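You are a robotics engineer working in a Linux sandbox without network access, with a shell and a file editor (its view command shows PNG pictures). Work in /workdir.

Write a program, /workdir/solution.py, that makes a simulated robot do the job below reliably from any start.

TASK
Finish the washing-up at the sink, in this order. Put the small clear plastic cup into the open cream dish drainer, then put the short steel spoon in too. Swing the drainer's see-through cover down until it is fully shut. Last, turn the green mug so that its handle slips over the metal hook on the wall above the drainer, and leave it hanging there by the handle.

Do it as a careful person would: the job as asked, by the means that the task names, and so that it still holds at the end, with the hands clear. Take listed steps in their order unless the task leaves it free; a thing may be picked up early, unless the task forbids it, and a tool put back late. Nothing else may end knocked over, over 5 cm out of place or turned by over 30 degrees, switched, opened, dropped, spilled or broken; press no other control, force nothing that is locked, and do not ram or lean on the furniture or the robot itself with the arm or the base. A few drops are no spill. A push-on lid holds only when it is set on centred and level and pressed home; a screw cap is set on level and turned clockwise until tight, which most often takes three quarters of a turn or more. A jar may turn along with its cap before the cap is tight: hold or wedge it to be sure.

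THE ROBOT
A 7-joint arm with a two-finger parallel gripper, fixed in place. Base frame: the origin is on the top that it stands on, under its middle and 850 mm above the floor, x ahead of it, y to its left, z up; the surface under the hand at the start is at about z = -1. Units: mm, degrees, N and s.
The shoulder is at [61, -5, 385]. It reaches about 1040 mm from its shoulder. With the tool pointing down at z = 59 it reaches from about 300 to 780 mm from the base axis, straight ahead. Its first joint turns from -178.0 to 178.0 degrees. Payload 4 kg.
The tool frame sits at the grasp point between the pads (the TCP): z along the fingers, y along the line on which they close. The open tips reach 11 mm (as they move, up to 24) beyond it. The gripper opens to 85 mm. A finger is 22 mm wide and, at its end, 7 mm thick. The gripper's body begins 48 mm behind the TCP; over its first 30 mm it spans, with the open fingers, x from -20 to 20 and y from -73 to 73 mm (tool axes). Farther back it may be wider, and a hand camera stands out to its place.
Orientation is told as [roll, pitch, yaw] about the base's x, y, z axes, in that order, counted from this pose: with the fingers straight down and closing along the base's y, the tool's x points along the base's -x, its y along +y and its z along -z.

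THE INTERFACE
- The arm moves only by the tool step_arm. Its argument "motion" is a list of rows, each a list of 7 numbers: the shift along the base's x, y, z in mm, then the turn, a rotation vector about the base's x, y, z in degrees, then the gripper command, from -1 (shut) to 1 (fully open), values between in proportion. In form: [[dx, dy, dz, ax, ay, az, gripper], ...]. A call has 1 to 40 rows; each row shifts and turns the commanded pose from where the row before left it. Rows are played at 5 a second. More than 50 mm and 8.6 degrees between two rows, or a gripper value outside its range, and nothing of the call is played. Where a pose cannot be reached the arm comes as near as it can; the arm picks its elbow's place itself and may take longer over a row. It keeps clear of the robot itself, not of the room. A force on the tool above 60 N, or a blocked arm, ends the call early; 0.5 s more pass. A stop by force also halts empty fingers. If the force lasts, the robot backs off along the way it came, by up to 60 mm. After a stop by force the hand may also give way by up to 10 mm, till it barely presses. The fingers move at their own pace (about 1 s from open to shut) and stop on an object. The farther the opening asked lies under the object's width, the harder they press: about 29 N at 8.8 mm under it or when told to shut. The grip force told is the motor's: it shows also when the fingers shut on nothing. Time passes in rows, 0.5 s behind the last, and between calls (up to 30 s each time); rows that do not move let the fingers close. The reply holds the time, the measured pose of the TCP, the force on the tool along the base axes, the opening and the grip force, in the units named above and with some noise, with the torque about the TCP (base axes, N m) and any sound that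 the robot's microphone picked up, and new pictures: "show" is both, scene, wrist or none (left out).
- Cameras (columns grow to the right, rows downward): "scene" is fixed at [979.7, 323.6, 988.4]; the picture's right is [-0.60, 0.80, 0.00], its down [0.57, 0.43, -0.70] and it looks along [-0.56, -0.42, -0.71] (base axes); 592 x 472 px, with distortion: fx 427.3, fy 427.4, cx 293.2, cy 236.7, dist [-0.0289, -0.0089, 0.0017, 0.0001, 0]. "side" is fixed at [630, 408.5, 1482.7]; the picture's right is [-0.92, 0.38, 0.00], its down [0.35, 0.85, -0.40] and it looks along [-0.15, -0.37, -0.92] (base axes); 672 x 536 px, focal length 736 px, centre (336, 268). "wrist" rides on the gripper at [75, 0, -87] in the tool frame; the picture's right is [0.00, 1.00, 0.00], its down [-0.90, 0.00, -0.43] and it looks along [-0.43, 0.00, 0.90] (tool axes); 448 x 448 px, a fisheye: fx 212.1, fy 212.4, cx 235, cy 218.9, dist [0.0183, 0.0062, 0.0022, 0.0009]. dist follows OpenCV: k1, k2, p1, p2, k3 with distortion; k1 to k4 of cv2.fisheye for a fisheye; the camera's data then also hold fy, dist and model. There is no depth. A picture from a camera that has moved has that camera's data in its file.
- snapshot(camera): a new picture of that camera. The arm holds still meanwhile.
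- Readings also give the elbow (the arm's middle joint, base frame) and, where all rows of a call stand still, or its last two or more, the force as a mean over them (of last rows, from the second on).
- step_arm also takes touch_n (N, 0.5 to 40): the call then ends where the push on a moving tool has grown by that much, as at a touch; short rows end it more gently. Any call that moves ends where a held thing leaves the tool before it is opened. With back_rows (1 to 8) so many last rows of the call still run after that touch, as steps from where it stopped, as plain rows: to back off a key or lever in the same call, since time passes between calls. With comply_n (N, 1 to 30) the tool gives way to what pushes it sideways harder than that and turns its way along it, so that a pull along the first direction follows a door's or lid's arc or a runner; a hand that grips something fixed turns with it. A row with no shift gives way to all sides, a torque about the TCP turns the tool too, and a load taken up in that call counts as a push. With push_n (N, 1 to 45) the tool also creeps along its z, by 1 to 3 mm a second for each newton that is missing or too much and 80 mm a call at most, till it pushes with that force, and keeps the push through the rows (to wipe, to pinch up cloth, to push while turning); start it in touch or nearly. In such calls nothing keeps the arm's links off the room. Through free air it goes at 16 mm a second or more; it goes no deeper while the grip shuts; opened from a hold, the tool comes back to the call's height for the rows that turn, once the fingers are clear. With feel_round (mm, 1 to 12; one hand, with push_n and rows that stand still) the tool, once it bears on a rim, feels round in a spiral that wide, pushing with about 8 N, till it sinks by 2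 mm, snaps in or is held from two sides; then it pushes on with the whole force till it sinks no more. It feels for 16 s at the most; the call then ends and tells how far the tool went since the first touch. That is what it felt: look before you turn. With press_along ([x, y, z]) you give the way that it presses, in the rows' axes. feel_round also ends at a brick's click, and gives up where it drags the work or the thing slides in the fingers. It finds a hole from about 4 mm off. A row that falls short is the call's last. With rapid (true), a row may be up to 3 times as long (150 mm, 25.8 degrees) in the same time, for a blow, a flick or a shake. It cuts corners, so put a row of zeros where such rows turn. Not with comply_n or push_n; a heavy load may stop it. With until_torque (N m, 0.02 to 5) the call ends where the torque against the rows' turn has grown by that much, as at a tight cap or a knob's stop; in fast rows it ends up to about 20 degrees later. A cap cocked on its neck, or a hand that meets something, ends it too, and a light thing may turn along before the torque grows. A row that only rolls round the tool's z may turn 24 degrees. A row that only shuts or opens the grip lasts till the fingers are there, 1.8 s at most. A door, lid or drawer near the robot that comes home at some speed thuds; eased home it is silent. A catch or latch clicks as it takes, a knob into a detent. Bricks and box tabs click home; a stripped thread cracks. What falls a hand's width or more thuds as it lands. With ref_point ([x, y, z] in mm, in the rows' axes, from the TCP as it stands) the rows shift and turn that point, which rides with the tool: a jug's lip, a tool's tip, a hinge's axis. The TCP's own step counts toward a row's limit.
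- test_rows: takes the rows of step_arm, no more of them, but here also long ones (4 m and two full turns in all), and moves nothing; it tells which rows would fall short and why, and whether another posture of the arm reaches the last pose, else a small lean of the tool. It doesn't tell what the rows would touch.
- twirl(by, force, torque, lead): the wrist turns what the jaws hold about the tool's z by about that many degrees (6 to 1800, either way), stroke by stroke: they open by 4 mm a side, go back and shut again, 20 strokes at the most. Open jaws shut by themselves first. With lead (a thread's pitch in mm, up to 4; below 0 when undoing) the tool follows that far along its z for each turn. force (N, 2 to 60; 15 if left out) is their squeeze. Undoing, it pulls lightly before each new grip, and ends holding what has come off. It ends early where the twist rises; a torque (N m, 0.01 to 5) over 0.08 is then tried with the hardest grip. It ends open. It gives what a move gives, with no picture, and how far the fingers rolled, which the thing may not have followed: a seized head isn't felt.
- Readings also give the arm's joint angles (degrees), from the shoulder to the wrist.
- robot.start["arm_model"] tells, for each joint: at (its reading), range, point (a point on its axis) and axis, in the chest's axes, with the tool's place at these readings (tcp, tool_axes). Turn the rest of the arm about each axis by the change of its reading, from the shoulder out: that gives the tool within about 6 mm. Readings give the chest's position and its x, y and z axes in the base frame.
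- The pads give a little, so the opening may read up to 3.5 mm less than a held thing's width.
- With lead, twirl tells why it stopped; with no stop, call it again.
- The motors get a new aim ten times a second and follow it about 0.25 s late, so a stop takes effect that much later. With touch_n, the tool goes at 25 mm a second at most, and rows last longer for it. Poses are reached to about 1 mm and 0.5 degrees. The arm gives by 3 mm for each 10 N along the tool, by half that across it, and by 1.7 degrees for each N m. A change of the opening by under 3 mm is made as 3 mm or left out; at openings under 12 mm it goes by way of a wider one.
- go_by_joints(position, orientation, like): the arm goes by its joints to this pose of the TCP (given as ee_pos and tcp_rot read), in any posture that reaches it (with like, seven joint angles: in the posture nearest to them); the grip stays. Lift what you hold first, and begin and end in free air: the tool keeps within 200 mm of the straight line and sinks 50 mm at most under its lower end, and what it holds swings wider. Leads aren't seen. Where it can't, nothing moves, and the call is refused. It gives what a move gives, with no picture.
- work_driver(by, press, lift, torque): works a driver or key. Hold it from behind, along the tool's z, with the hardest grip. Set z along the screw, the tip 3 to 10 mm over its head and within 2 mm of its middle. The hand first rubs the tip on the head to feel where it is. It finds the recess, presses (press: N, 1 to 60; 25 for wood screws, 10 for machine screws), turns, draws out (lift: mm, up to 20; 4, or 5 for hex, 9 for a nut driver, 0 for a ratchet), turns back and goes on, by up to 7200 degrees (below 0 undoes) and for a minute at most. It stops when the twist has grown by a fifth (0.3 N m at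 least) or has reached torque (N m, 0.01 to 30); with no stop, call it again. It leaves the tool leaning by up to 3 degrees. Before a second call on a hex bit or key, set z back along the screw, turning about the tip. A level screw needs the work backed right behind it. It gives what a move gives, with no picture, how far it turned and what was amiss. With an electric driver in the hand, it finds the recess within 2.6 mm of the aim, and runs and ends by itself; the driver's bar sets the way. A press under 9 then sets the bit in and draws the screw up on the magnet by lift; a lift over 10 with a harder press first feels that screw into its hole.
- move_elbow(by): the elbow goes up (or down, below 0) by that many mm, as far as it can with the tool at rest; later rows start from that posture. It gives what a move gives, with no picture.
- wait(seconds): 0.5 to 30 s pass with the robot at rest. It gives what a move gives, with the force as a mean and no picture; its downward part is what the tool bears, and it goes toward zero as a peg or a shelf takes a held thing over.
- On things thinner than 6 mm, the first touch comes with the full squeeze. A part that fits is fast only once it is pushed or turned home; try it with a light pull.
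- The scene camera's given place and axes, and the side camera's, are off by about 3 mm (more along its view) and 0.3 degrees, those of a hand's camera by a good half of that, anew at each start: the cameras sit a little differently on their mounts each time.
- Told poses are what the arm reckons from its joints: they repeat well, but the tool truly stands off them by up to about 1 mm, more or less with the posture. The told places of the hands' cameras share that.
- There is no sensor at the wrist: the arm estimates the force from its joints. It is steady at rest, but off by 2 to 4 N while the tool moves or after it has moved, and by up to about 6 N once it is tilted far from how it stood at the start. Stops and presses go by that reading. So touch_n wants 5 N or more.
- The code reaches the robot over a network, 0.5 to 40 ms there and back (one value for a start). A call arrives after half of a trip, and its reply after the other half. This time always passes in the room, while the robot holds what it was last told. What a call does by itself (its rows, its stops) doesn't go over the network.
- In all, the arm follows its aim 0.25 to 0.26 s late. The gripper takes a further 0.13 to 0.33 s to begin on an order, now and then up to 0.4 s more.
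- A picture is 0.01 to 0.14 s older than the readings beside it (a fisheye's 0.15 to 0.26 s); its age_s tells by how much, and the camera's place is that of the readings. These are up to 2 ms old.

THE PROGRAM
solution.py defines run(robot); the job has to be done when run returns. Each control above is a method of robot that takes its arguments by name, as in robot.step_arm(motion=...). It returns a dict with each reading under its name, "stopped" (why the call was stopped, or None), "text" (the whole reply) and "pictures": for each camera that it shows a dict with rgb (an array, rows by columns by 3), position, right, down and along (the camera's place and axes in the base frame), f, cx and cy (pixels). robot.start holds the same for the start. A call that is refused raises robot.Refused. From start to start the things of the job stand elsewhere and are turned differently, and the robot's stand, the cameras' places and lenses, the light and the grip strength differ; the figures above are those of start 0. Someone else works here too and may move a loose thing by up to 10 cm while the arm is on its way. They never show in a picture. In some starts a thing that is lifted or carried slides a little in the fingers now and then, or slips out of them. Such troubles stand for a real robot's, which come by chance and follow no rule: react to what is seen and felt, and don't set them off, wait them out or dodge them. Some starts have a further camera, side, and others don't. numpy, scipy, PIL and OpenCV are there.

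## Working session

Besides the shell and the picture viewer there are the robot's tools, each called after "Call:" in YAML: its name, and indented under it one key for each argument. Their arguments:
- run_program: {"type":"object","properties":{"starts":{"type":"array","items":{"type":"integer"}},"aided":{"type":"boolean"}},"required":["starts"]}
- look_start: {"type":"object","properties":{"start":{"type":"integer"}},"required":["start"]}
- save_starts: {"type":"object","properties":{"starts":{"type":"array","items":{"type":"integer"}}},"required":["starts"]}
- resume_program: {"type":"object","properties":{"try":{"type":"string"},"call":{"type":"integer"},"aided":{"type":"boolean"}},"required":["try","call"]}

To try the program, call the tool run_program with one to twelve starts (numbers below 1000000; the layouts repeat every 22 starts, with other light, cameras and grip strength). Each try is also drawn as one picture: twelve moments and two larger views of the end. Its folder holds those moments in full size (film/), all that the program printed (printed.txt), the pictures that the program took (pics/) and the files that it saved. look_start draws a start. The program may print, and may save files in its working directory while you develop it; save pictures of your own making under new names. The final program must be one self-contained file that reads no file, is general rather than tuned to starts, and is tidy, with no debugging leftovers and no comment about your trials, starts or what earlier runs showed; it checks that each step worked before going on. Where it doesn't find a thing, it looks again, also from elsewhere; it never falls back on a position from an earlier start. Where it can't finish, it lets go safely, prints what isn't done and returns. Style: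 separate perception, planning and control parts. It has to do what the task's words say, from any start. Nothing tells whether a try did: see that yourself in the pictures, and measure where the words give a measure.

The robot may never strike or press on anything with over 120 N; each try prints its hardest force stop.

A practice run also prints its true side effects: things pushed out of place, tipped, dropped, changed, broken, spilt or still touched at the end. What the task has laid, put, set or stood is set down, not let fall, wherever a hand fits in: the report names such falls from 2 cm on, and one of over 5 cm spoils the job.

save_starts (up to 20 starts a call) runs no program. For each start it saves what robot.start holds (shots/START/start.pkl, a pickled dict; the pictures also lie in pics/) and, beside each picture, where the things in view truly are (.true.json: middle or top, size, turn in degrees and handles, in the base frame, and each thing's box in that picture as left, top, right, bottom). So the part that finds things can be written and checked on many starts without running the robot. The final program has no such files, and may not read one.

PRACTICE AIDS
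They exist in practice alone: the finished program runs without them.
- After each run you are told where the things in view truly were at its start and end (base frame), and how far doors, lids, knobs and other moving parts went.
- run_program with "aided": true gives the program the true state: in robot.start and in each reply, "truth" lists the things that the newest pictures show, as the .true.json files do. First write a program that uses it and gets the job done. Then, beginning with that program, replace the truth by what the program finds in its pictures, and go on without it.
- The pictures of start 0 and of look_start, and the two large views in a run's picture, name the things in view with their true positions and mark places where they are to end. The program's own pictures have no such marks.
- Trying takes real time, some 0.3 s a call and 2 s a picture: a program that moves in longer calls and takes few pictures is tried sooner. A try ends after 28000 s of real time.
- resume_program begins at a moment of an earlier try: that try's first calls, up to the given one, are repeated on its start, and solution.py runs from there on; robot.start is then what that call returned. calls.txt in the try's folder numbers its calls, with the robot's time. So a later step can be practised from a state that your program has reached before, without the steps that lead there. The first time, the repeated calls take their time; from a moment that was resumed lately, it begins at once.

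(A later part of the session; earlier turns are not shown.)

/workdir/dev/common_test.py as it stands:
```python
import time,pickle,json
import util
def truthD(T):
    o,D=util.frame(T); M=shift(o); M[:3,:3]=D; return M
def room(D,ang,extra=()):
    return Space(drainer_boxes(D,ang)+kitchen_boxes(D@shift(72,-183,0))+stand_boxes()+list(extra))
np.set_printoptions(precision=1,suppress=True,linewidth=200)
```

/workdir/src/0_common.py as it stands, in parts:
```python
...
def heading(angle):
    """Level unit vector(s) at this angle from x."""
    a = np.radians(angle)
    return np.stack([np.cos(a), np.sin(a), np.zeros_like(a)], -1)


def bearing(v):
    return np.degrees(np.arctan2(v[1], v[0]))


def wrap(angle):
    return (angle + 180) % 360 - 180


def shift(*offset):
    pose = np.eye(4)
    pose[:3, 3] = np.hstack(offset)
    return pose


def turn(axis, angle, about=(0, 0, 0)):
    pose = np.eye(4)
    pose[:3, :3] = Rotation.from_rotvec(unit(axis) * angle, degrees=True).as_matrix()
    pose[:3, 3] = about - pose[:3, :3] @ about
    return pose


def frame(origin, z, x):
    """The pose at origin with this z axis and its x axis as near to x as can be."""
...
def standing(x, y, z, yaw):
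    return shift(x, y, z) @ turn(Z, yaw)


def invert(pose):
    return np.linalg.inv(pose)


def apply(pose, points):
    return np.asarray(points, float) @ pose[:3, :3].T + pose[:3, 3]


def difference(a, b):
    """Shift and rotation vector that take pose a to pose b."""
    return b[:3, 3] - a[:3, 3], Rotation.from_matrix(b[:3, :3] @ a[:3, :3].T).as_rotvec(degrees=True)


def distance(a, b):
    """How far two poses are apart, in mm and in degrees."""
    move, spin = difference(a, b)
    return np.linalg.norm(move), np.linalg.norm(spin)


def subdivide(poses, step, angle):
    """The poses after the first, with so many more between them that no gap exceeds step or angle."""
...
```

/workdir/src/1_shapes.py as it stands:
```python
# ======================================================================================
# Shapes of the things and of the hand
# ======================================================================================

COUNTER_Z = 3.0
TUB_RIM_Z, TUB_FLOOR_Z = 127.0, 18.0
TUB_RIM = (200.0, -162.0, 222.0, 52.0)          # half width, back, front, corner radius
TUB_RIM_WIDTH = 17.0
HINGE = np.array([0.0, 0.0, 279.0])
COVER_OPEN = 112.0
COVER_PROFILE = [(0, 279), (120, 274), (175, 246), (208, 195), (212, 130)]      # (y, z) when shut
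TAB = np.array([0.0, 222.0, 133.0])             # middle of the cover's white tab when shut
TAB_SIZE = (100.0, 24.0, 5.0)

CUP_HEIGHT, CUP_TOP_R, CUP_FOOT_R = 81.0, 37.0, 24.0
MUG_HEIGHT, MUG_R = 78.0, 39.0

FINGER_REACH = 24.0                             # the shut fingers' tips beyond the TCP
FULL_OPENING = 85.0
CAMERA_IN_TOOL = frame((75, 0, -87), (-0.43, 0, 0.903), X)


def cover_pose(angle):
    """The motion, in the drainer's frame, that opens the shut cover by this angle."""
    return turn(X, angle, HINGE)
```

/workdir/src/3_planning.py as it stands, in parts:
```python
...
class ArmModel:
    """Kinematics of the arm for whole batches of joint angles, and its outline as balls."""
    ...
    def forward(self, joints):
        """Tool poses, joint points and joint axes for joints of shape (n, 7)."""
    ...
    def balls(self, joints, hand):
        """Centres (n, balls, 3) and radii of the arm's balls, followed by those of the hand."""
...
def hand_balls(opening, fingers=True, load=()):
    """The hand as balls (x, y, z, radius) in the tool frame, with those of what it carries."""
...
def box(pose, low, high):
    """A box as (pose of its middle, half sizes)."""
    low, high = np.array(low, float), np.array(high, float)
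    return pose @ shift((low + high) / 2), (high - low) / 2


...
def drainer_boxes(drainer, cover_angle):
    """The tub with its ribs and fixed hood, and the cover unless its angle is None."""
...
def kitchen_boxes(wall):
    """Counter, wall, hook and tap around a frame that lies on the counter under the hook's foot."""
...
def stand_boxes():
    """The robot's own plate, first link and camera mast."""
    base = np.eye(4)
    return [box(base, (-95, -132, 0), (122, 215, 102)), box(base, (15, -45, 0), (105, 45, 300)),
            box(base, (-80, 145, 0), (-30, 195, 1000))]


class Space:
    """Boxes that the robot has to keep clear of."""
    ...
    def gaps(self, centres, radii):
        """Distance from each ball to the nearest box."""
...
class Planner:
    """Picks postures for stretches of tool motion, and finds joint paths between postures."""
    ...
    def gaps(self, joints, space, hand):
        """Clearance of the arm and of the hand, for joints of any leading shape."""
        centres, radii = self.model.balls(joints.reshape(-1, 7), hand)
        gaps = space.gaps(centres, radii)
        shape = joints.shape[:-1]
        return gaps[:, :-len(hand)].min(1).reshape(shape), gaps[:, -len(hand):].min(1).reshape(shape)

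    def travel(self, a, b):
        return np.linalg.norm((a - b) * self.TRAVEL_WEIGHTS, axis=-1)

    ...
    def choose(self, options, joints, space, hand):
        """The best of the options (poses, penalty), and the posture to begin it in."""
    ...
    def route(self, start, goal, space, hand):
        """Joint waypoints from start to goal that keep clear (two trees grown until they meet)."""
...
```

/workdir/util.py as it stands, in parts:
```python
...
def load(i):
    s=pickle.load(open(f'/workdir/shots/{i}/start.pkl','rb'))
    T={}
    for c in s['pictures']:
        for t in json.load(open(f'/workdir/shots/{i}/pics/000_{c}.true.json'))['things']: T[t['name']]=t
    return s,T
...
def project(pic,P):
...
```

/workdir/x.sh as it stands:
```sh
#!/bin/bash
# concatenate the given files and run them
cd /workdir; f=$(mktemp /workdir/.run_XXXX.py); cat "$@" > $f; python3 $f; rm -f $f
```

```bash
cd /workdir && cat > src/4_control.py <<'E'
# ======================================================================================
# Control
# ======================================================================================

TOOL_DOWN = np.diag([-1.0, 1.0, -1.0])


class Arm:
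    """Turns poses and joint paths into calls of the robot, and keeps its latest readings."""

    def __init__(self, robot):
        self.robot = robot
        self.model = ArmModel(robot.start)
        self.reply = robot.start
        self.aim = self.pose
        self.asked_opening = FULL_OPENING

    @property
    def pose(self):
        pose = shift(self.reply["ee_pos"])
        pose[:3, :3] = Rotation.from_euler("xyz", self.reply["tcp_rot"], degrees=True).as_matrix() @ TOOL_DOWN
        return pose

    @property
    def joints(self):
        return np.array(self.reply["joint angles"], float)

    @property
    def opening(self):
        return self.reply["gripper_width"]

    @property
    def force(self):
        return np.array(self.reply["wrist_force"], float)

    def play(self, poses, **options):
        """One row for each pose; gives the reason if the robot stopped early."""
        grip = 2 * self.asked_opening / FULL_OPENING - 1
        for first in range(0, len(poses), 40):
            batch = poses[first:first + 40]
            rows = [[*map(float, np.hstack(difference(a, b))), grip] for a, b in zip([self.aim] + batch, batch)]
            self.reply = self.robot.step_arm(motion=rows, **options)
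            if self.reply["stopped"]:
                self.aim = self.pose
                return self.reply["stopped"]
            self.aim = batch[-1]
        return None

    def move(self, poses, speed=150, turn_speed=35, **options):
        """Goes straight from pose to pose, setting off and arriving gently."""
        rows = subdivide([self.aim] + list(poses), speed / 5, turn_speed / 5)
        if len(rows) > 2 and "touch_n" not in options:
            halves = [subdivide([a, b], *(np.array(distance(a, b)) / 1.9 + 1e-6))
                      for a, b in ((self.aim, rows[0]), (rows[-2], rows[-1]))]
            rows = halves[0] + rows[1:-1] + halves[1]
        return self.play(rows, **options)

    def grip(self, opening):
        self.asked_opening = opening
        return self.play([self.aim])

    def follow(self, route):
        """Goes by the joints along straight pieces between the waypoints."""
        for a, b in zip(route, route[1:]):
            hops = int(np.ceil(Planner.travel(a, b) / 45))
            for hop in range(1, hops + 1):
                joints = a + (b - a) * hop / hops
                pose = self.model.forward(joints[None])[0][0]
                angles = Rotation.from_matrix(pose[:3, :3] @ TOOL_DOWN).as_euler("xyz", degrees=True)
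                self.reply = self.robot.go_by_joints(position=pose[:3, 3].tolist(), orientation=angles.tolist(),
                                                     like=joints.tolist())
                if self.reply["stopped"]:
                    self.aim = self.pose
                    return self.reply["stopped"]
                self.aim = pose
        return None

    def rest(self, seconds=0.5):
        self.reply = self.robot.wait(seconds=seconds)

    def picture(self, camera="wrist"):
        return self.robot.snapshot(camera=camera)["pictures"][camera]


E
python3 - <<'E'
import re
p='/workdir/src/3_planning.py'; s=open(p).read()
s=s.replace("""    def travel(self, a, b):
        return np.linalg.norm((a - b) * self.TRAVEL_WEIGHTS, axis=-1)""","""    @classmethod
    def travel(cls, a, b):
        return np.linalg.norm((a - b) * cls.TRAVEL_WEIGHTS, axis=-1)""")
open(p,'w').write(s)
E
cat > dev/spy.py <<'E'
import pickle
np.set_printoptions(precision=1,suppress=True,linewidth=200)
class Spy:
    """logs every call"""
    def __init__(s,robot,verbose=True):
        s._r=robot; s.start=robot.start; s.Refused=robot.Refused; s.log=[]; s.n=0; s.last=robot.start; s.tag=''; s.verbose=verbose
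    def __getattr__(s,name):
        f=getattr(s._r,name)
        def g(**kw):
            s.n+=1
            try: r=f(**kw)
            except s.Refused as e:
                print('#',s.n,name,'REFUSED',e); raise
            if name=='snapshot':
                s.log.append(dict(n=s.n,tag=s.tag,cam=kw['camera'],pic=r['pictures'][kw['camera']],ee=s.last['ee_pos'],rot=s.last['tcp_rot'],q=s.last['joint angles'],w=s.last['gripper_width'],truth=r.get('truth')))
                if s.verbose: print('#',s.n,'snap',kw['camera'],s.tag,'->',len(s.log)-1)
            elif 'ee_pos' in r:
                s.last=r
                known=('time_s','ee_pos','tcp_rot','wrist_f','wrist_t','gripper_w','grasp_f','joint','elbow','chest','stops so','hardest press')
                extra=[l for l in r['text'].split('\n') if not l.startswith(known)]
                if s.verbose or extra: print('#',s.n,name[:5],len(kw.get('motion',())),'t',r['time_s'],r['ee_pos'],'F',r['wrist_force'],'w',r['gripper_width'],r['grasp_force'],'q',np.round(r['joint angles']).astype(int).tolist(),('like err',np.abs(np.array(kw['like'])-r['joint angles']).max().round(1)) if 'like' in kw else '',extra or '')
            return r
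        return g
    def save(s): pickle.dump(s.log,open('log.pkl','wb'))
def truth_drainer(truth):
    T={t['name']:t for t in truth}; c=T['drainer cover']
    return standing(c['pivot'][0],c['pivot'][1],0,bearing(c['axis'])),T
def room(D,ang,extra=()):
    return Space(drainer_boxes(D,ang)+kitchen_boxes(D@shift(72,-183,0))+stand_boxes()+list(extra))
E
cat > dev/e3.py <<'E'
def rim_grip(radius,height,lean,side):
    """tool pose in the vessel's frame, at its +x"""
    return frame((radius,0,height),-(np.cos(np.radians(lean))*Z+np.sin(np.radians(lean))*X),side*Y)
def run(robot):
    robot=Spy(robot)
    try: job(robot)
    finally: robot.save()
def job(robot):
    A=Arm(robot); P=Planner(A.model); D,T=truth_drainer(robot.start['truth']); yaw=bearing(D[:3,0])
    sp=room(D,112)
    def goto(q,sp,hand): 
        r=P.route(A.joints,q,sp,hand); print('route',len(r)); return A.follow(r)
    def snap(tag,cam='wrist'):
        robot.tag=tag; A.rest(); return A.picture(cam)
    def truth(name):
        for cam in ('side','scene'):
            for t in robot.snapshot(camera=cam)['truth']:
                if t['name']==name: return t
    for pose in (D@frame((0,300,350),-Z,Y),D@frame((180,290,230),-Z,X)):
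        k,q=P.choose([([pose],0)],A.joints,sp,hand_balls(85)); goto(q,sp,hand_balls(85)); snap('survey')
    c=truth('clear plastic cup')['centre']; print(c)
    opts=[];meta=[]
    for a in range(0,360,30):
      for side in (1,-1):
        for b in (60,90,120):
            G=rim_grip(36,76,9,side); pick=standing(c[0],c[1],3,yaw+a)@G; place=D@standing(-105,40,18,b)@G
            if abs(wrap(a-b))>150: continue
            opts.append(([pick@shift(0,0,-70),pick,shift(0,0,150)@pick,D@standing(-60,170,153,b)@G,shift(0,0,120)@place,place,place@shift(0,0,-60)],abs(wrap(a-b))*0.05)); meta.append((a,side,b))
    k,q=P.choose(opts,A.joints,sp,hand_balls(36)); print(meta[k],q); w=opts[k][0]
    A.grip(36); goto(q,sp,hand_balls(36)); snap('cuphover')
    A.move([w[1]],80); snap('cupat'); A.grip(0); snap('cupgrip'); A.move([w[2]],100); snap('cuplift'); snap('cuplift','scene'); print(truth('clear plastic cup'))
    A.move([w[3],w[4],shift(0,0,12)@w[5]]); snap('cupover'); A.move([shift(0,0,-8)@w[5]],15,touch_n=5); print(A.pose[:3,3]-w[5][:3,3])
    A.grip(30); A.move([w[6]],80); snap('cupleft'); print(truth('clear plastic cup'))
    cupbox=box(D@shift(-105,40,18),(-33,-33,0),(33,33,82)); sp=room(D,112,[cupbox])
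    t=truth('short steel spoon'); print(t); S=standing(t['centre'][0],t['centre'][1],3,t['yaw']+90)
    opts=[];meta=[]
    for side in (1,-1):
        for b,pos in ((0,(-85,125)),(180,(-85,125)),(90,(-40,110)),(-90,(-40,110)),(30,(-70,120)),(150,(-70,120))):
            G=frame((5,0,24),-Z,side*X); pick=S@G; place=D@standing(*pos,18,b)@G
            opts.append(([shift(0,0,70)@pick,shift(0,0,8)@pick,shift(0,0,170)@pick,shift(0,0,155)@place,shift(0,0,8)@place],0)); meta.append((side,b))
    k,q=P.choose(opts,A.joints,sp,hand_balls(30)); print(meta[k],q); w=opts[k][0]
    goto(q,sp,hand_balls(30)); snap('spoonhover'); A.move([w[1]],80); A.move([shift(0,0,-18)@w[1]],15,touch_n=5); snap('spoonat')
    A.move([shift(0,0,2.5)@A.pose],15); A.grip(0); snap('spoongrip'); A.move([w[2]],100); snap('spoonlift'); print(truth('short steel spoon'))
    A.move(w[3:]); A.move([shift(0,0,-18)@w[4]],15,touch_n=5); A.grip(22); A.move([w[3]],100); snap('spoonleft')
    opts=[];meta=[]
    for skew in (0,15,30,45,-15):
        for side in (1,-1):
            G=turn(Z,skew,TAB)@frame(TAB+[0,20,0],-Y,side*X)
            path=[D@cover_pose(a)@G for a in np.linspace(112,6,19)]
            opts.append(([path[0]@shift(0,0,-60)]+path,abs(skew)*0.3)); meta.append((skew,side))
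    k,q=P.choose(opts,A.joints,room(D,None),hand_balls(30,False)); print(meta[k],q); w=opts[k][0]
    A.grip(35); goto(q,sp,hand_balls(35)); snap('tabhover'); A.move([w[1]],60); snap('tabat'); A.grip(0); snap('tabgrip')
    for j in (4,8,12,16,19):
        if A.move(w[j-2 if j in(4,19) else j-3:j+1],100,25): break
        A.rest(); print(truth('drainer cover'))
    snap('tabend'); snap('tabend','scene'); A.grip(14); A.rest(); print(truth('drainer cover')); A.move([A.aim@shift(0,0,-50)],40); snap('tableft'); print(truth('drainer cover'))
E
cat src/0_common.py src/1_shapes.py src/3_planning.py src/4_control.py dev/spy.py dev/e3.py > solution.py
```

```text
(no output)
```

Call:
run_program:
  starts: [1]
  aided: true

```text
start 1: the program ran to its end; ended at 134 s after 102 calls; force stops 0; side effects: none; picture: runs/005_start1/film.png
truly, at the start (base frame, mm): clear plastic cup middle [524.0, 459.0, 44.0], turned 65.0 degrees; dish drainer top [337.0, 141.0, 18.0], turned -45.0 degrees; short steel spoon middle [302.0, 434.0, 7.0], turned 45.0 degrees; drainer cover middle [453.0, 152.0, 421.0], turned to 112.0 degrees (shut 0.0, open 112.0); enamel mug middle [598.0, 364.0, 42.0], turned -45.0 degrees; drainer wall hook top [614.0, 93.0, 486.0], turned -135.0 degrees
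truly, at the end (base frame, mm): clear plastic cup middle [527.0, 458.0, 44.0], turned 47.0 degrees; dish drainer top [321.0, 117.0, 18.0], turned -43.0 degrees; short steel spoon middle [301.0, 172.0, 21.0], turned -13.0 degrees; drainer cover middle [346.0, 216.0, 221.0], turned to -0.0 degrees (shut 0.0, open 112.0); enamel mug middle [598.0, 364.0, 42.0], turned -45.0 degrees; drainer wall hook top [614.0, 93.0, 486.0], turned -135.0 degrees; covered dish drainer middle [419.0, 148.0, 140.0], turned -43.0 degrees
truly, parts that move: drainer cover turns from 0 (shut) to 112 (open) degrees: 112 at the start, -0 to 112 on the way, -0 at the end; kitchen tap lever turns from 0 (shut) to 80 (open) degrees: 0 at the start, 0 to 0 on the way, 0 at the end
'moves': 'turns', 'axis': [0.68, 0.73, 0.0], 'pivot': [440.0, 130.0, 279.0], 'now': 46.9, 'shut_open': [0.0, 112.0]}
# 86 step_ 10 t 122.3 [253.6, 337.9, 241.9] F [3.3, 2.9, 2.7] w 6.0 35.3 q [84, 55, -28, 113, 70, 96, -97]  
# 87 wait 0 t 123.3 [253.6, 337.9, 241.6] F [3.3, 3.3, 2.6] w 6.0 36.0 q [84, 55, -28, 113, 70, 96, -97]  ['mean force: [3.23, 3.13, 2.58]']
# 88 snap side tabgrip -> 25
{'name': 'drainer cover', 'centre': [337.0, 225.0, 277.0], 'handles': [[246.0, 311.0, 236.0]], 'moves': 'turns', 'axis': [0.69, 0.73, 0.0], 'pivot': [441.0, 128.0, 279.0], 'now': 23.4, 'shut_open': [0.0, 112.0]}
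# 89 step_ 8 t 125.5 [271.1, 320.3, 158.3] F [4.0, 2.3, 2.7] w 6.0 35.7 q [91, 76, -15, 105, 70, 99, -98]  
# 90 wait 0 t 126.5 [271.1, 320.3, 158.4] F [3.9, 2.1, 2.8] w 6.0 35.2 q [91, 76, -15, 105, 70, 98, -98]  ['mean force: [4.04, 2.12, 2.74]']
# 91 snap side tabgrip -> 26
{'name': 'drainer cover', 'centre': [343.0, 220.0, 234.0], 'handles': [[265.0, 293.0, 157.0]], 'moves': 'turns', 'axis': [0.68, 0.73, 0.0], 'pivot': [441.0, 128.0, 279.0], 'now': 5.8, 'shut_open': [0.0, 112.0]}
# 92 wait 0 t 127.6 [271.1, 320.3, 158.4] F [4.0, 2.3, 2.8] w 6.0 35.2 q [91, 76, -15, 105, 70, 98, -98]  ['mean force: [4.0, 2.1, 2.74]']
# 93 snap wrist tabend -> 27
# 94 wait 0 t 128.7 [271.1, 320.3, 158.4] F [4.0, 2.0, 2.7] w 6.0 35.0 q [91, 76, -15, 105, 70, 98, -98]  ['mean force: [4.01, 2.09, 2.75]']
# 95 snap scene tabend -> 28
# 96 step_ 1 t 129.8 [271.0, 319.7, 158.7] F [3.3, -0.5, 2.1] w 13.9 0.3 q [91, 76, -15, 105, 70, 99, -98]  ['mean force: [3.41, 0.76, 1.57]']
# 97 wait 0 t 130.9 [270.9, 319.8, 158.7] F [3.2, -0.5, 2.1] w 13.9 0.0 q [91, 76, -15, 105, 70, 99, -98]  ['mean force: [3.16, -0.54, 2.17]']
# 98 snap side tabend -> 29
{'name': 'drainer cover', 'centre': [343.0, 219.0, 232.0], 'handles': [[266.0, 291.0, 153.0]], 'moves': 'turns', 'axis': [0.68, 0.73, 0.0], 'pivot': [441.0, 127.0, 279.0], 'now': 4.9, 'shut_open': [0.0, 112.0]}
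# 99 step_ 9 t 133.2 [222.8, 333.3, 163.4] F [2.7, -0.5, 1.6] w 13.9 0.1 q [98, 75, -14, 100, 64, 99, -95]  ['heard: thud']
# 100 wait 0 t 134.3 [222.8, 333.0, 163.0] F [3.0, -0.5, 1.5] w 13.9 0.1 q [98, 75, -14, 100, 64, 99, -95]  ['mean force: [3.0, -0.59, 1.55]']
# 101 snap wrist tableft -> 30
# 102 snap side tableft -> 31
{'name': 'drainer cover', 'centre': [346.0, 216.0, 221.0], 'handles': [[275.0, 283.0, 133.0]], 'moves': 'turns', 'axis': [0.68, 0.73, 0.0], 'pivot': [441.0, 127.0, 279.0], 'now': -0.0, 'shut_open': [0.0, 112.0]}
```

```bash
cd /workdir && grep -v -E " wait | snap " runs/005_start1/printed.txt | cut -c1-215 | head -75
```

```text
route 3
# 1 go_by 0 t 6.6 [461.8, 202.1, 636.0] F [0.7, -0.5, 0.2] w 85.2 0.2 q [-17, 26, -93, 58, 46, 104, 42] ('like err', np.float64(1.7)) 
# 2 go_by 0 t 8.3 [384.5, 323.9, 494.9] F [1.5, -0.8, -0.3] w 85.2 0.0 q [0, 29, -81, 77, 38, 89, 42] ('like err', np.float64(2.5)) 
# 3 go_by 0 t 9.9 [244.7, 359.5, 349.7] F [1.4, 0.2, 0.1] w 85.2 0.0 q [17, 33, -71, 97, 32, 74, 40] ('like err', np.float64(1.5)) 
route 2
# 6 go_by 0 t 13.2 [299.9, 424.9, 290.1] F [0.5, -0.5, 0.3] w 85.2 0.1 q [32, 40, -45, 84, 24, 69, 9] ('like err', np.float64(1.3)) 
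# 7 go_by 0 t 15.5 [379.2, 480.2, 229.7] F [-0.7, 0.3, 0.5] w 85.2 0.1 q [46, 47, -20, 72, 16, 64, -22] ('like err', np.float64(0.5)) 
[524.0, 459.0, 44.0]
(120, -1, 60) [  82.5   84.4   95.9   69.1   97.4  -89.5 -117.6]
# 11 step_ 1 t 19.8 [379.2, 480.2, 230.1] F [-0.7, 0.1, 0.5] w 35.5 0.1 q [46, 47, -20, 72, 16, 64, -22]  ['mean force: [-0.63, 0.3, 0.47]']
route 3
# 12 go_by 0 t 22.5 [616.4, 533.3, 195.9] F [1.1, -0.5, 1.2] w 35.5 0.0 q [56, 56, 9, 70, 35, 26, -44] ('like err', np.float64(1.3)) 
# 13 go_by 0 t 25.1 [662.3, 630.5, 225.8] F [2.2, -0.3, 1.0] w 35.5 0.2 q [66, 65, 36, 69, 56, -12, -68] ('like err', np.float64(0.6)) 
# 14 go_by 0 t 27.7 [552.0, 655.9, 171.6] F [1.8, 2.2, 0.2] w 35.5 0.0 q [75, 72, 61, 68, 78, -48, -90] ('like err', np.float64(4.1)) 
# 15 go_by 0 t 30.5 [479.0, 471.0, 148.5] F [0.9, 2.2, -0.3] w 35.5 0.1 q [82, 82, 92, 69, 100, -87, -118] ('like err', np.float64(3.4)) 
# 18 step_ 7 t 34.0 [489.3, 469.0, 81.1] F [0.3, 1.3, 4.8] w 40.4 0.7 q [82, 88, 90, 69, 96, -82, -117]  
# 21 step_ 1 t 40.6 [489.8, 468.7, 81.8] F [1.4, 0.9, 5.2] w 31.6 19.6 q [82, 88, 90, 69, 96, -82, -118]  ['mean force: [1.29, 1.19, 5.14]']
# 24 step_ 10 t 42.8 [489.6, 468.1, 107.7] F [0.7, 1.2, 0.4] w 31.6 19.7 q [81, 86, 90, 69, 98, -84, -118]  ['stopped in row 3: the held thing left the tool; the commanded pose is now the measured one']
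{'name': 'clear plastic cup', 'centre': [527.0, 458.0, 44.0], 'size': [76.0, 74.0, 81.0], 'yaw': 47.0, 'tilt': 0, 'foot_top_z': [3.0, 84.0]}
# 30 step_ 22 t 49.9 [345.0, 136.2, 105.7] F [1.1, 0.3, 1.0] w 31.6 19.7 q [83, 83, 93, 131, 101, -79, -118]  
# 33 step_ 7 t 52.9 [345.1, 136.7, 85.7] F [-0.7, 0.4, 1.8] w 31.6 19.7 q [83, 85, 90, 131, 98, -79, -118]  
[-0.1 -0.1 -8.3]
# 34 step_ 1 t 54.1 [345.0, 136.6, 85.6] F [-0.7, 0.4, 1.8] w 30.4 0.3 q [83, 85, 90, 131, 98, -79, -118]  ['mean force: [-0.59, 0.35, 1.88]']
# 35 step_ 7 t 56.1 [342.2, 145.6, 153.1] F [1.2, 0.2, -1.6] w 30.4 0.0 q [86, 77, 99, 129, 110, -81, -121]  
{'name': 'clear plastic cup', 'centre': [527.0, 458.0, 44.0], 'size': [76.0, 74.0, 81.0], 'yaw': 47.0, 'tilt': 0, 'foot_top_z': [3.0, 84.0]}
{'name': 'short steel spoon', 'centre': [302.0, 434.0, 7.0], 'size': [40.0, 127.0, 11.0], 'yaw': 45.0, 'tilt': 4, 'foot_top_z': [-3.0, 17.0]}
(1, 30) [ 97.4  67.3  66.6  97.3 111.6 -65.6 -54.6]
route 4
# 40 go_by 0 t 60.2 [342.4, 354.3, 221.1] F [0.7, -1.0, -0.2] w 30.4 0.2 q [94, 66, 96, 115, 101, -90, -84] ('like err', np.float64(2.1)) 
# 41 go_by 0 t 61.8 [250.4, 384.7, 134.7] F [1.9, 1.4, 0.8] w 30.4 0.0 q [94, 68, 77, 109, 103, -89, -67] ('like err', np.float64(0.2)) 
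# 42 go_by 0 t 63.8 [298.1, 438.5, 97.2] F [0.1, -0.7, -1.3] w 30.4 0.0 q [96, 66, 64, 97, 114, -64, -56] ('like err', np.float64(2.5)) 
# 45 step_ 6 t 66.6 [298.6, 437.3, 34.9] F [0.8, 1.2, 0.5] w 30.4 0.1 q [94, 71, 59, 97, 108, -58, -53]  
# 46 step_ 6 t 68.1 [298.6, 437.5, 26.8] F [0.5, 0.5, 0.8] w 30.4 0.0 q [94, 72, 59, 97, 106, -58, -52]  ["stopped in row 5: the force on the tool changed by as much as was asked; the commanded pose now lies on the 
# 49 step_ 1 t 69.9 [298.9, 437.5, 28.9] F [-0.3, 0.7, -0.7] w 30.4 0.1 q [94, 72, 59, 97, 107, -59, -52]  
# 50 step_ 1 t 71.3 [298.9, 437.5, 28.9] F [-0.2, 0.6, -0.6] w 14.8 35.8 q [94, 72, 59, 97, 107, -59, -52]  ['mean force: [-0.15, 0.68, -0.67]']
# 53 step_ 11 t 75.0 [298.5, 437.2, 197.5] F [1.8, -0.4, -2.0] w 14.8 36.1 q [99, 57, 72, 94, 123, -72, -61]  
{'name': 'short steel spoon', 'centre': [302.0, 434.0, 175.0], 'size': [40.0, 127.0, 11.0], 'yaw': 45.0, 'tilt': 4, 'foot_top_z': [165.0, 185.0]}
# 57 step_ 16 t 79.9 [323.8, 187.9, 58.7] F [-4.2, 0.6, 26.7] w 14.8 35.8 q [80, 69, 68, 132, 92, -59, -58]  
# 58 step_ 6 t 81.8 [324.1, 187.3, 45.5] F [1.6, -0.2, 0.4] w 14.4 35.5 q [78, 70, 65, 132, 90, -58, -56]  ["stopped in row 6: the force on the tool changed by as much as was asked; the commanded pose now lies on th
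# 59 step_ 1 t 82.9 [324.2, 188.5, 45.2] F [0.3, -0.1, -0.8] w 22.1 0.1 q [78, 70, 65, 131, 90, -58, -57]  ['mean force: [0.56, -0.25, -0.45]']
# 60 step_ 10 t 85.4 [323.3, 189.0, 196.3] F [1.7, 0.8, -1.1] w 22.1 0.0 q [89, 51, 87, 128, 121, -65, -74]  
(30, 1) [ 28.1  -0.5  36.   81.9 -36.3  94.4  42.7]
# 63 step_ 1 t 88.3 [323.7, 188.8, 196.3] F [1.1, 0.4, -0.2] w 35.2 0.0 q [89, 51, 86, 127, 121, -65, -74]  ['mean force: [1.35, 0.69, -0.47]']
route 4
# 64 go_by 0 t 92.4 [452.9, 521.5, 253.2] F [1.8, 0.6, -1.3] w 35.2 0.1 q [89, 53, 66, 110, 63, -52, -74] ('like err', np.float64(2.9)) 
# 65 go_by 0 t 95.0 [680.2, 487.2, 584.0] F [3.0, 0.1, 0.9] w 35.2 0.0 q [72, 34, 49, 87, 25, -16, -41] ('like err', np.float64(4.7)) 
# 66 go_by 0 t 97.3 [705.2, 337.7, 836.3] F [3.7, 0.8, 0.7] w 35.2 0.2 q [58, 18, 39, 63, -4, 17, -22] ('like err', np.float64(2.3)) 
# 67 go_by 0 t 100.0 [627.6, 174.5, 649.9] F [2.3, 0.6, 1.2] w 35.2 0.0 q [39, 8, 32, 72, -19, 55, 10] ('like err', np.float64(5.9)) 
# 68 go_by 0 t 102.7 [409.5, 138.4, 603.4] F [1.9, 0.5, -0.4] w 35.2 0.0 q [25, -1, 33, 82, -36, 94, 43] ('like err', np.float64(2.8)) 
# 71 step_ 7 t 105.7 [417.8, 173.4, 555.9] F [2.4, 0.1, 0.5] w 35.2 0.1 q [28, 0, 30, 90, -36, 84, 43]  
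# 74 step_ 1 t 108.3 [416.7, 175.5, 557.3] F [0.7, 2.5, 2.1] w 6.8 35.6 q [28, 0, 30, 90, -37, 84, 45]  ['mean force: [1.08, 1.94, 2.04]']
# 77 step_ 8 t 111.5 [358.6, 232.8, 531.2] F [1.0, 1.7, 5.3] w 6.5 35.5 q [40, -12, 10, 102, -12, 62, 19]  
{'name': 'drainer cover', 'centre': [402.0, 163.0, 413.0], 'handles': [[342.0, 216.0, 518.0]], 'moves': 'turns', 'axis': [0.67, 0.74, 0.0], 'pivot': [437.0, 131.0, 279.0], 'now': 94.6, 'shut_open': [0.0, 112.0]}
# 80 step_ 10 t 115.1 [296.2, 296.2, 458.5] F [2.7, 4.2, 3.1] w 6.0 35.6 q [40, -7, -30, 113, 31, 55, -33]  
{'name': 'drainer cover', 'centre': [368.0, 197.0, 382.0], 'handles': [[283.0, 276.0, 446.0]], 'moves': 'turns', 'axis': [0.68, 0.73, 0.0], 'pivot': [439.0, 130.0, 279.0], 'now': 70.6, 'shut_open': [0.0, 112.0]}
# 83 step_ 10 t 118.7 [258.2, 333.2, 355.9] F [-0.6, 1.4, 2.6] w 6.0 35.5 q [66, 25, -41, 117, 63, 82, -81]  
{'name': 'drainer cover', 'centre': [344.0, 219.0, 334.0], 'handles': [[249.0, 309.0, 346.0]], 'moves': 'turns', 'axis': [0.68, 0.73, 0.0], 'pivot': [440.0, 130.0, 279.0], 'now': 46.9, 'shut_open': [0.0, 112.0]}
# 86 step_ 10 t 122.3 [253.6, 337.9, 241.9] F [3.3, 2.9, 2.7] w 6.0 35.3 q [84, 55, -28, 113, 70, 96, -97]  
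{'name': 'drainer cover', 'centre': [337.0, 225.0, 277.0], 'handles': [[246.0, 311.0, 236.0]], 'moves': 'turns', 'axis': [0.69, 0.73, 0.0], 'pivot': [441.0, 128.0, 279.0], 'now': 23.4, 'shut_open': [0.0, 112.0]}
# 89 step_ 8 t 125.5 [271.1, 320.3, 158.3] F [4.0, 2.3, 2.7] w 6.0 35.7 q [91, 76, -15, 105, 70, 99, -98]  
{'name': 'drainer cover', 'centre': [343.0, 220.0, 234.0], 'handles': [[265.0, 293.0, 157.0]], 'moves': 'turns', 'axis': [0.68, 0.73, 0.0], 'pivot': [441.0, 128.0, 279.0], 'now': 5.8, 'shut_open': [0.0, 112.0]}
# 96 step_ 1 t 129.8 [271.0, 319.7, 158.7] F [3.3, -0.5, 2.1] w 13.9 0.3 q [91, 76, -15, 105, 70, 99, -98]  ['mean force: [3.41, 0.76, 1.57]']
{'name': 'drainer cover', 'centre': [343.0, 219.0, 232.0], 'handles': [[266.0, 291.0, 153.0]], 'moves': 'turns', 'axis': [0.68, 0.73, 0.0], 'pivot': [441.0, 127.0, 279.0], 'now': 4.9, 'shut_open': [0.0, 112.0]}
# 99 step_ 9 t 133.2 [222.8, 333.3, 163.4] F [2.7, -0.5, 1.6] w 13.9 0.1 q [98, 75, -14, 100, 64, 99, -95]  ['heard: thud']
{'name': 'drainer cover', 'centre': [346.0, 216.0, 221.0], 'handles': [[275.0, 283.0, 133.0]], 'moves': 'turns', 'axis': [0.68, 0.73, 0.0], 'pivot': [441.0, 127.0, 279.0], 'now': -0.0, 'shut_open': [0.0, 112.0]}
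```

```bash
cd /workdir && cat > mont.py <<'E'
import sys,pickle,cv2,numpy as np
run=sys.argv[1]; cols=int(sys.argv[2]); sc=float(sys.argv[3]); L=pickle.load(open(f'/workdir/runs/{run}/log.pkl','rb'))
if len(sys.argv)<5: print([(i,l['cam'],l['tag']) for i,l in enumerate(L)]); sys.exit()
ims=[]
for k in sys.argv[4:]:
    l=L[int(k)]; im=l['pic']['rgb'][...,::-1]; n=int(448*sc)
    h,w=im.shape[:2]; m=min(h,w); im=im[(h-m)//2:(h+m)//2,(w-m)//2:(w+m)//2]
    im=cv2.resize(im,(n,n),interpolation=cv2.INTER_CUBIC); cv2.putText(im,f"{k} {l['tag']}",(5,20),0,0.6,(0,0,255),2); ims.append(im)
while len(ims)%cols: ims.append(np.zeros_like(ims[0]))
cv2.imwrite('/workdir/view/a.png',np.vstack([np.hstack(ims[i:i+cols]) for i in range(0,len(ims),cols)]))
E
python3 mont.py 005_start1 4 1
```

```text
[(0, 'wrist', 'survey'), (1, 'wrist', 'survey'), (2, 'side', 'survey'), (3, 'wrist', 'cuphover'), (4, 'wrist', 'cupat'), (5, 'wrist', 'cupgrip'), (6, 'wrist', 'cuplift'), (7, 'scene', 'cuplift'), (8, 'side', 'cuplift'), (9, 'wrist', 'cupover'), (10, 'wrist', 'cupleft'), (11, 'side', 'cupleft'), (12, 'side', 'cupleft'), (13, 'wrist', 'spoonhover'), (14, 'wrist', 'spoonat'), (15, 'wrist', 'spoongrip'), (16, 'wrist', 'spoonlift'), (17, 'side', 'spoonlift'), (18, 'wrist', 'spoonleft'), (19, 'wrist', 'tabhover'), (20, 'wrist', 'tabat'), (21, 'wrist', 'tabgrip'), (22, 'side', 'tabgrip'), (23, 'side', 'tabgrip'), (24, 'side', 'tabgrip'), (25, 'side', 'tabgrip'), (26, 'side', 'tabgrip'), (27, 'wrist', 'tabend'), (28, 'scene', 'tabend'), (29, 'side', 'tabend'), (30, 'wrist', 'tableft'), (31, 'side', 'tableft')]
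```

```bash
cd /workdir && python3 mont.py 005_start1 4 0.9 3 4 5 7 13 16 18 28; sed -n '/# 46 /p' runs/005_start1/printed.txt | cut -c130-400
```

```text
force on the tool changed by as much as was asked; the commanded pose now lies on the row's line, as far along as the tool got"]
```

View /workdir/view/a.png

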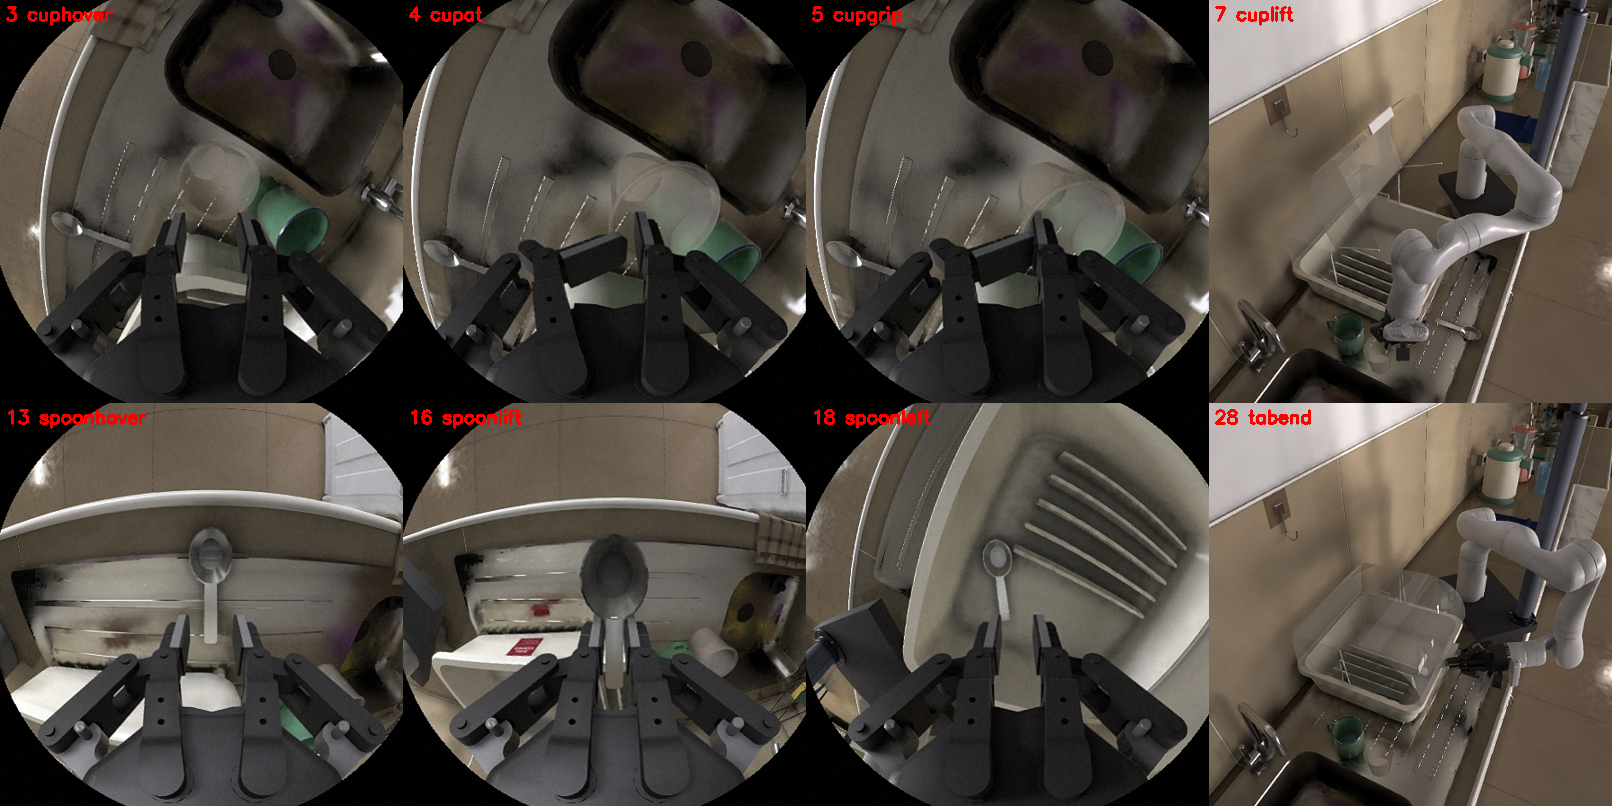

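```bash
cd /workdir && cat > dev/t3.py <<'E'
s,T=util.load(1); D=truthD(T); M=ArmModel(s); P=Planner(M); sp=room(D,112)
L=pickle.load(open('runs/005_start1/log.pkl','rb'))
ims=[]
for k in (1,3,4):
    pic=L[k]['pic']; im=cv2.resize(pic['rgb'][...,::-1],None,fx=2.5,fy=2.5,interpolation=cv2.INTER_CUBIC); im=(255*(im/255.)**0.7).astype(np.uint8)
    a=heading(np.arange(0,360,10.))
    for r,z in ((37,84),(24,3)):
        for u in util.project(pic,np.array([524,459,z])+r*a): cv2.circle(im,tuple(int(x) for x in (u+.5)*2.5),1,(0,0,255),-1)
    ims.append(im[250:750,330:900]); print(L[k]['ee'],L[k]['rot'],pic['position'])
cv2.imwrite('view/a.png',np.hstack(ims))
for q,w in (([82, 88, 90, 69, 96, -82, -117],36),([80, 69, 68, 132, 92, -59, -58],15),([78, 70, 65, 132, 90, -58, -56],15)):
    c,r=M.balls(np.array([q],float),hand_balls(w)); g=sp.gaps(c,r)[0]; o=np.argsort(g)[:4]; print(o-17,g[o],apply(invert(D),c[0][o]))
E
./x.sh src/0_common.py src/1_shapes.py src/3_planning.py dev/common_test.py dev/t3.py
```

```text
[379.3, 480.2, 230.3] [0.1, 0.2, -134.9] [431.3 533.5 317.9]
[478.9, 471.1, 148.6] [8.8, 0.0, -105.1] [485.1 547.3 235. ]
[489.3, 469.0, 81.0] [9.2, 0.2, -104.9] [494.6 544.8 168. ]
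[9 6 2 8] [26.  28.7 30.4 31.7] [[232.9 241.1 117.9]
 [246.3 218.9 150.6]
 [209.  202.9 184. ]
 [222.4 258.2 146.9]]
[10 15  8  3] [13.3 13.6 16.9 24.7] [[-72.3 129.5  42.3]
 [-61.9 111.2  42.6]
 [-88.8 159.8 127.3]
 [  4.1 162.9 155.4]]
[15 10  8 16] [-0.9 -0.9 17.1 19.1] [[-68.3 110.5  28.1]
 [-78.7 128.7  28.1]
 [-94.1 158.  113.7]
 [-68.  110.6  48.1]]
```

View /workdir/view/a.png

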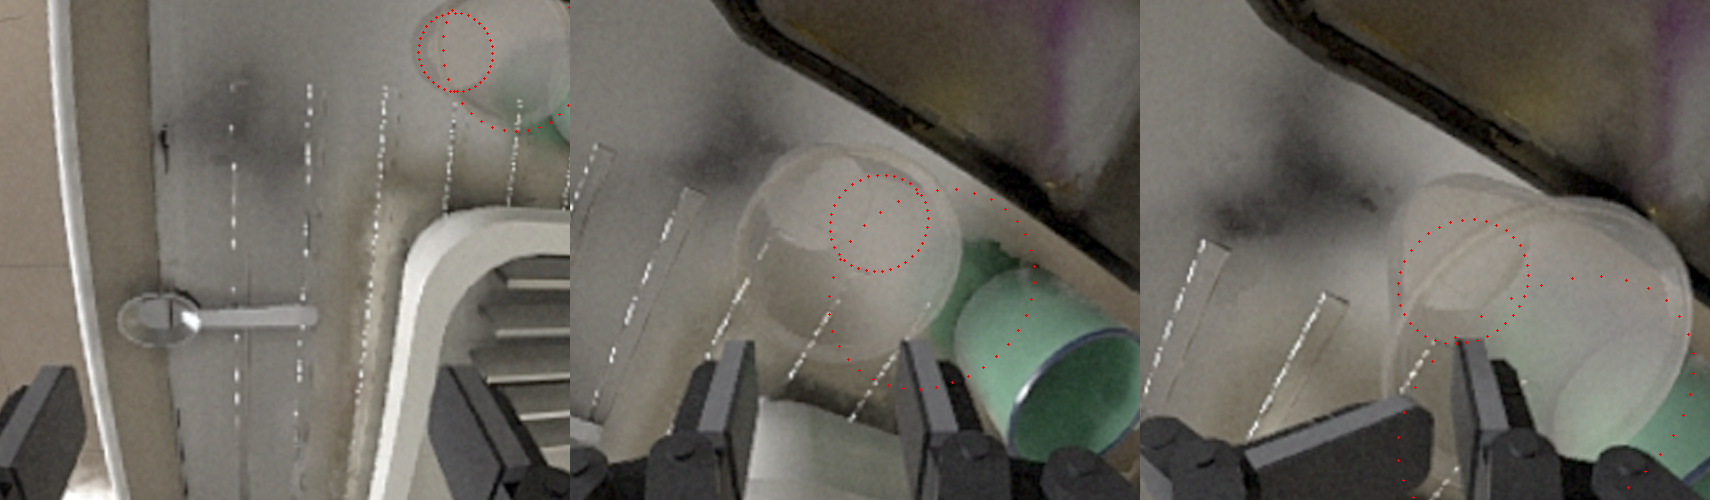

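```bash
cd /workdir && cat > tr.py <<'E'
import sys,pickle
L=pickle.load(open(f'/workdir/runs/{sys.argv[1]}/log.pkl','rb')); last={}
for i,l in enumerate(L):
    out=[]
    for t in l['truth'] or []:
        v=(t.get('pivot') or t.get('centre') or t.get('top'),t.get('yaw'),t.get('tilt'),t.get('now'))
        if t['name'] in ('clear plastic cup','dish drainer','short steel spoon','drainer cover','enamel mug') and last.get(t['name'])!=v:
            out.append(f"{t['name'].split()[-1]} {[x for x in v if x is not None]}"); last[t['name']]=v
    if out: print(i,'#',l['n'],l['tag'],'; '.join(out))
E
python3 tr.py 005_start1; grep -E "^# (9|1[0-7]|2[0-9]|3[0-9]|5[3-8]) " runs/005_start1/printed.txt | grep -E "wait" | cut -c1-110
```

```text
0 # 5 survey cup [[524.0, 459.0, 44.0], 65.0, 0]; drainer [[337.0, 141.0, 18.0], -45.0]; spoon [[302.0, 434.0, 7.0], 45.0, 4]; cover [[457.0, 148.0, 279.0], 112.0]; mug [[598.0, 364.0, 42.0], -45.0, 0]
3 # 17 cuphover cup [[500.0, 477.0, 44.0], 65.0, 0]
4 # 20 cupat cup [[526.0, 471.0, 43.0], 66.0, 0]
5 # 23 cupgrip cup [[529.0, 460.0, 44.0], 47.0, 1]
6 # 26 cuplift cup [[527.0, 458.0, 44.0], 47.0, 0]
9 # 32 cupover drainer [[316.0, 111.0, 18.0], -40.0]; cover [[435.0, 129.0, 279.0], 111.6]
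16 # 55 spoonlift spoon [[302.0, 434.0, 175.0], 45.0, 4]
18 # 62 spoonleft spoon [[294.0, 168.0, 21.0], -10.0, 4]; cover [[435.0, 129.0, 279.0], 111.7]
21 # 76 tabgrip drainer [[317.0, 112.0, 18.0], -41.0]; spoon [[295.0, 168.0, 21.0], -11.0, 4]; cover [[436.0, 128.0, 279.0], 112.0]
22 # 79 tabgrip drainer [[317.0, 117.0, 18.0], -42.0]; spoon [[297.0, 173.0, 21.0], -12.0, 4]; cover [[437.0, 131.0, 279.0], 94.6]
23 # 82 tabgrip drainer [[320.0, 119.0, 18.0], -43.0]; spoon [[300.0, 175.0, 21.0], -13.0, 4]; cover [[439.0, 130.0, 279.0], 70.6]
24 # 85 tabgrip cover [[440.0, 130.0, 279.0], 46.9]
25 # 88 tabgrip drainer [[321.0, 117.0, 18.0], -43.0]; spoon [[301.0, 173.0, 21.0], -13.0, 4]; cover [[441.0, 128.0, 279.0], 23.4]
26 # 91 tabgrip cover [[441.0, 128.0, 279.0], 5.8]
29 # 98 tabend cover [[441.0, 127.0, 279.0], 4.9]
30 # 101 tableft spoon [[301.0, 172.0, 21.0], -13.0, 4]; cover [[441.0, 127.0, 279.0], -0.0]
# 16 wait 0 t 31.6 [478.9, 471.1, 148.6] F [0.8, 2.2, -0.6] w 35.5 0.0 q [82, 82, 92, 69, 100, -87, -118]  ['m
# 22 wait 0 t 41.6 [489.8, 468.7, 81.8] F [1.4, 1.1, 5.2] w 31.6 20.2 q [82, 88, 90, 69, 96, -82, -118]  ['mea
# 25 wait 0 t 43.8 [489.6, 468.1, 107.7] F [0.6, 1.1, 0.5] w 31.6 19.9 q [81, 86, 90, 69, 98, -84, -118]  ['me
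# 27 wait 0 t 44.9 [489.6, 468.1, 107.7] F [0.6, 1.1, 0.7] w 31.6 19.6 q [81, 86, 90, 69, 98, -84, -118]  ['me
# 31 wait 0 t 50.9 [344.9, 136.1, 105.6] F [0.8, 0.6, 1.1] w 31.6 19.7 q [83, 82, 93, 131, 101, -79, -118]  ['
# 36 wait 0 t 57.1 [342.3, 145.4, 152.8] F [1.2, 0.2, -1.6] w 30.4 0.1 q [86, 77, 99, 129, 110, -81, -121]  ['
# 54 wait 0 t 76.1 [298.8, 437.1, 196.7] F [1.7, -0.4, -2.0] w 14.8 35.8 q [99, 57, 72, 94, 123, -72, -61]  ['
```

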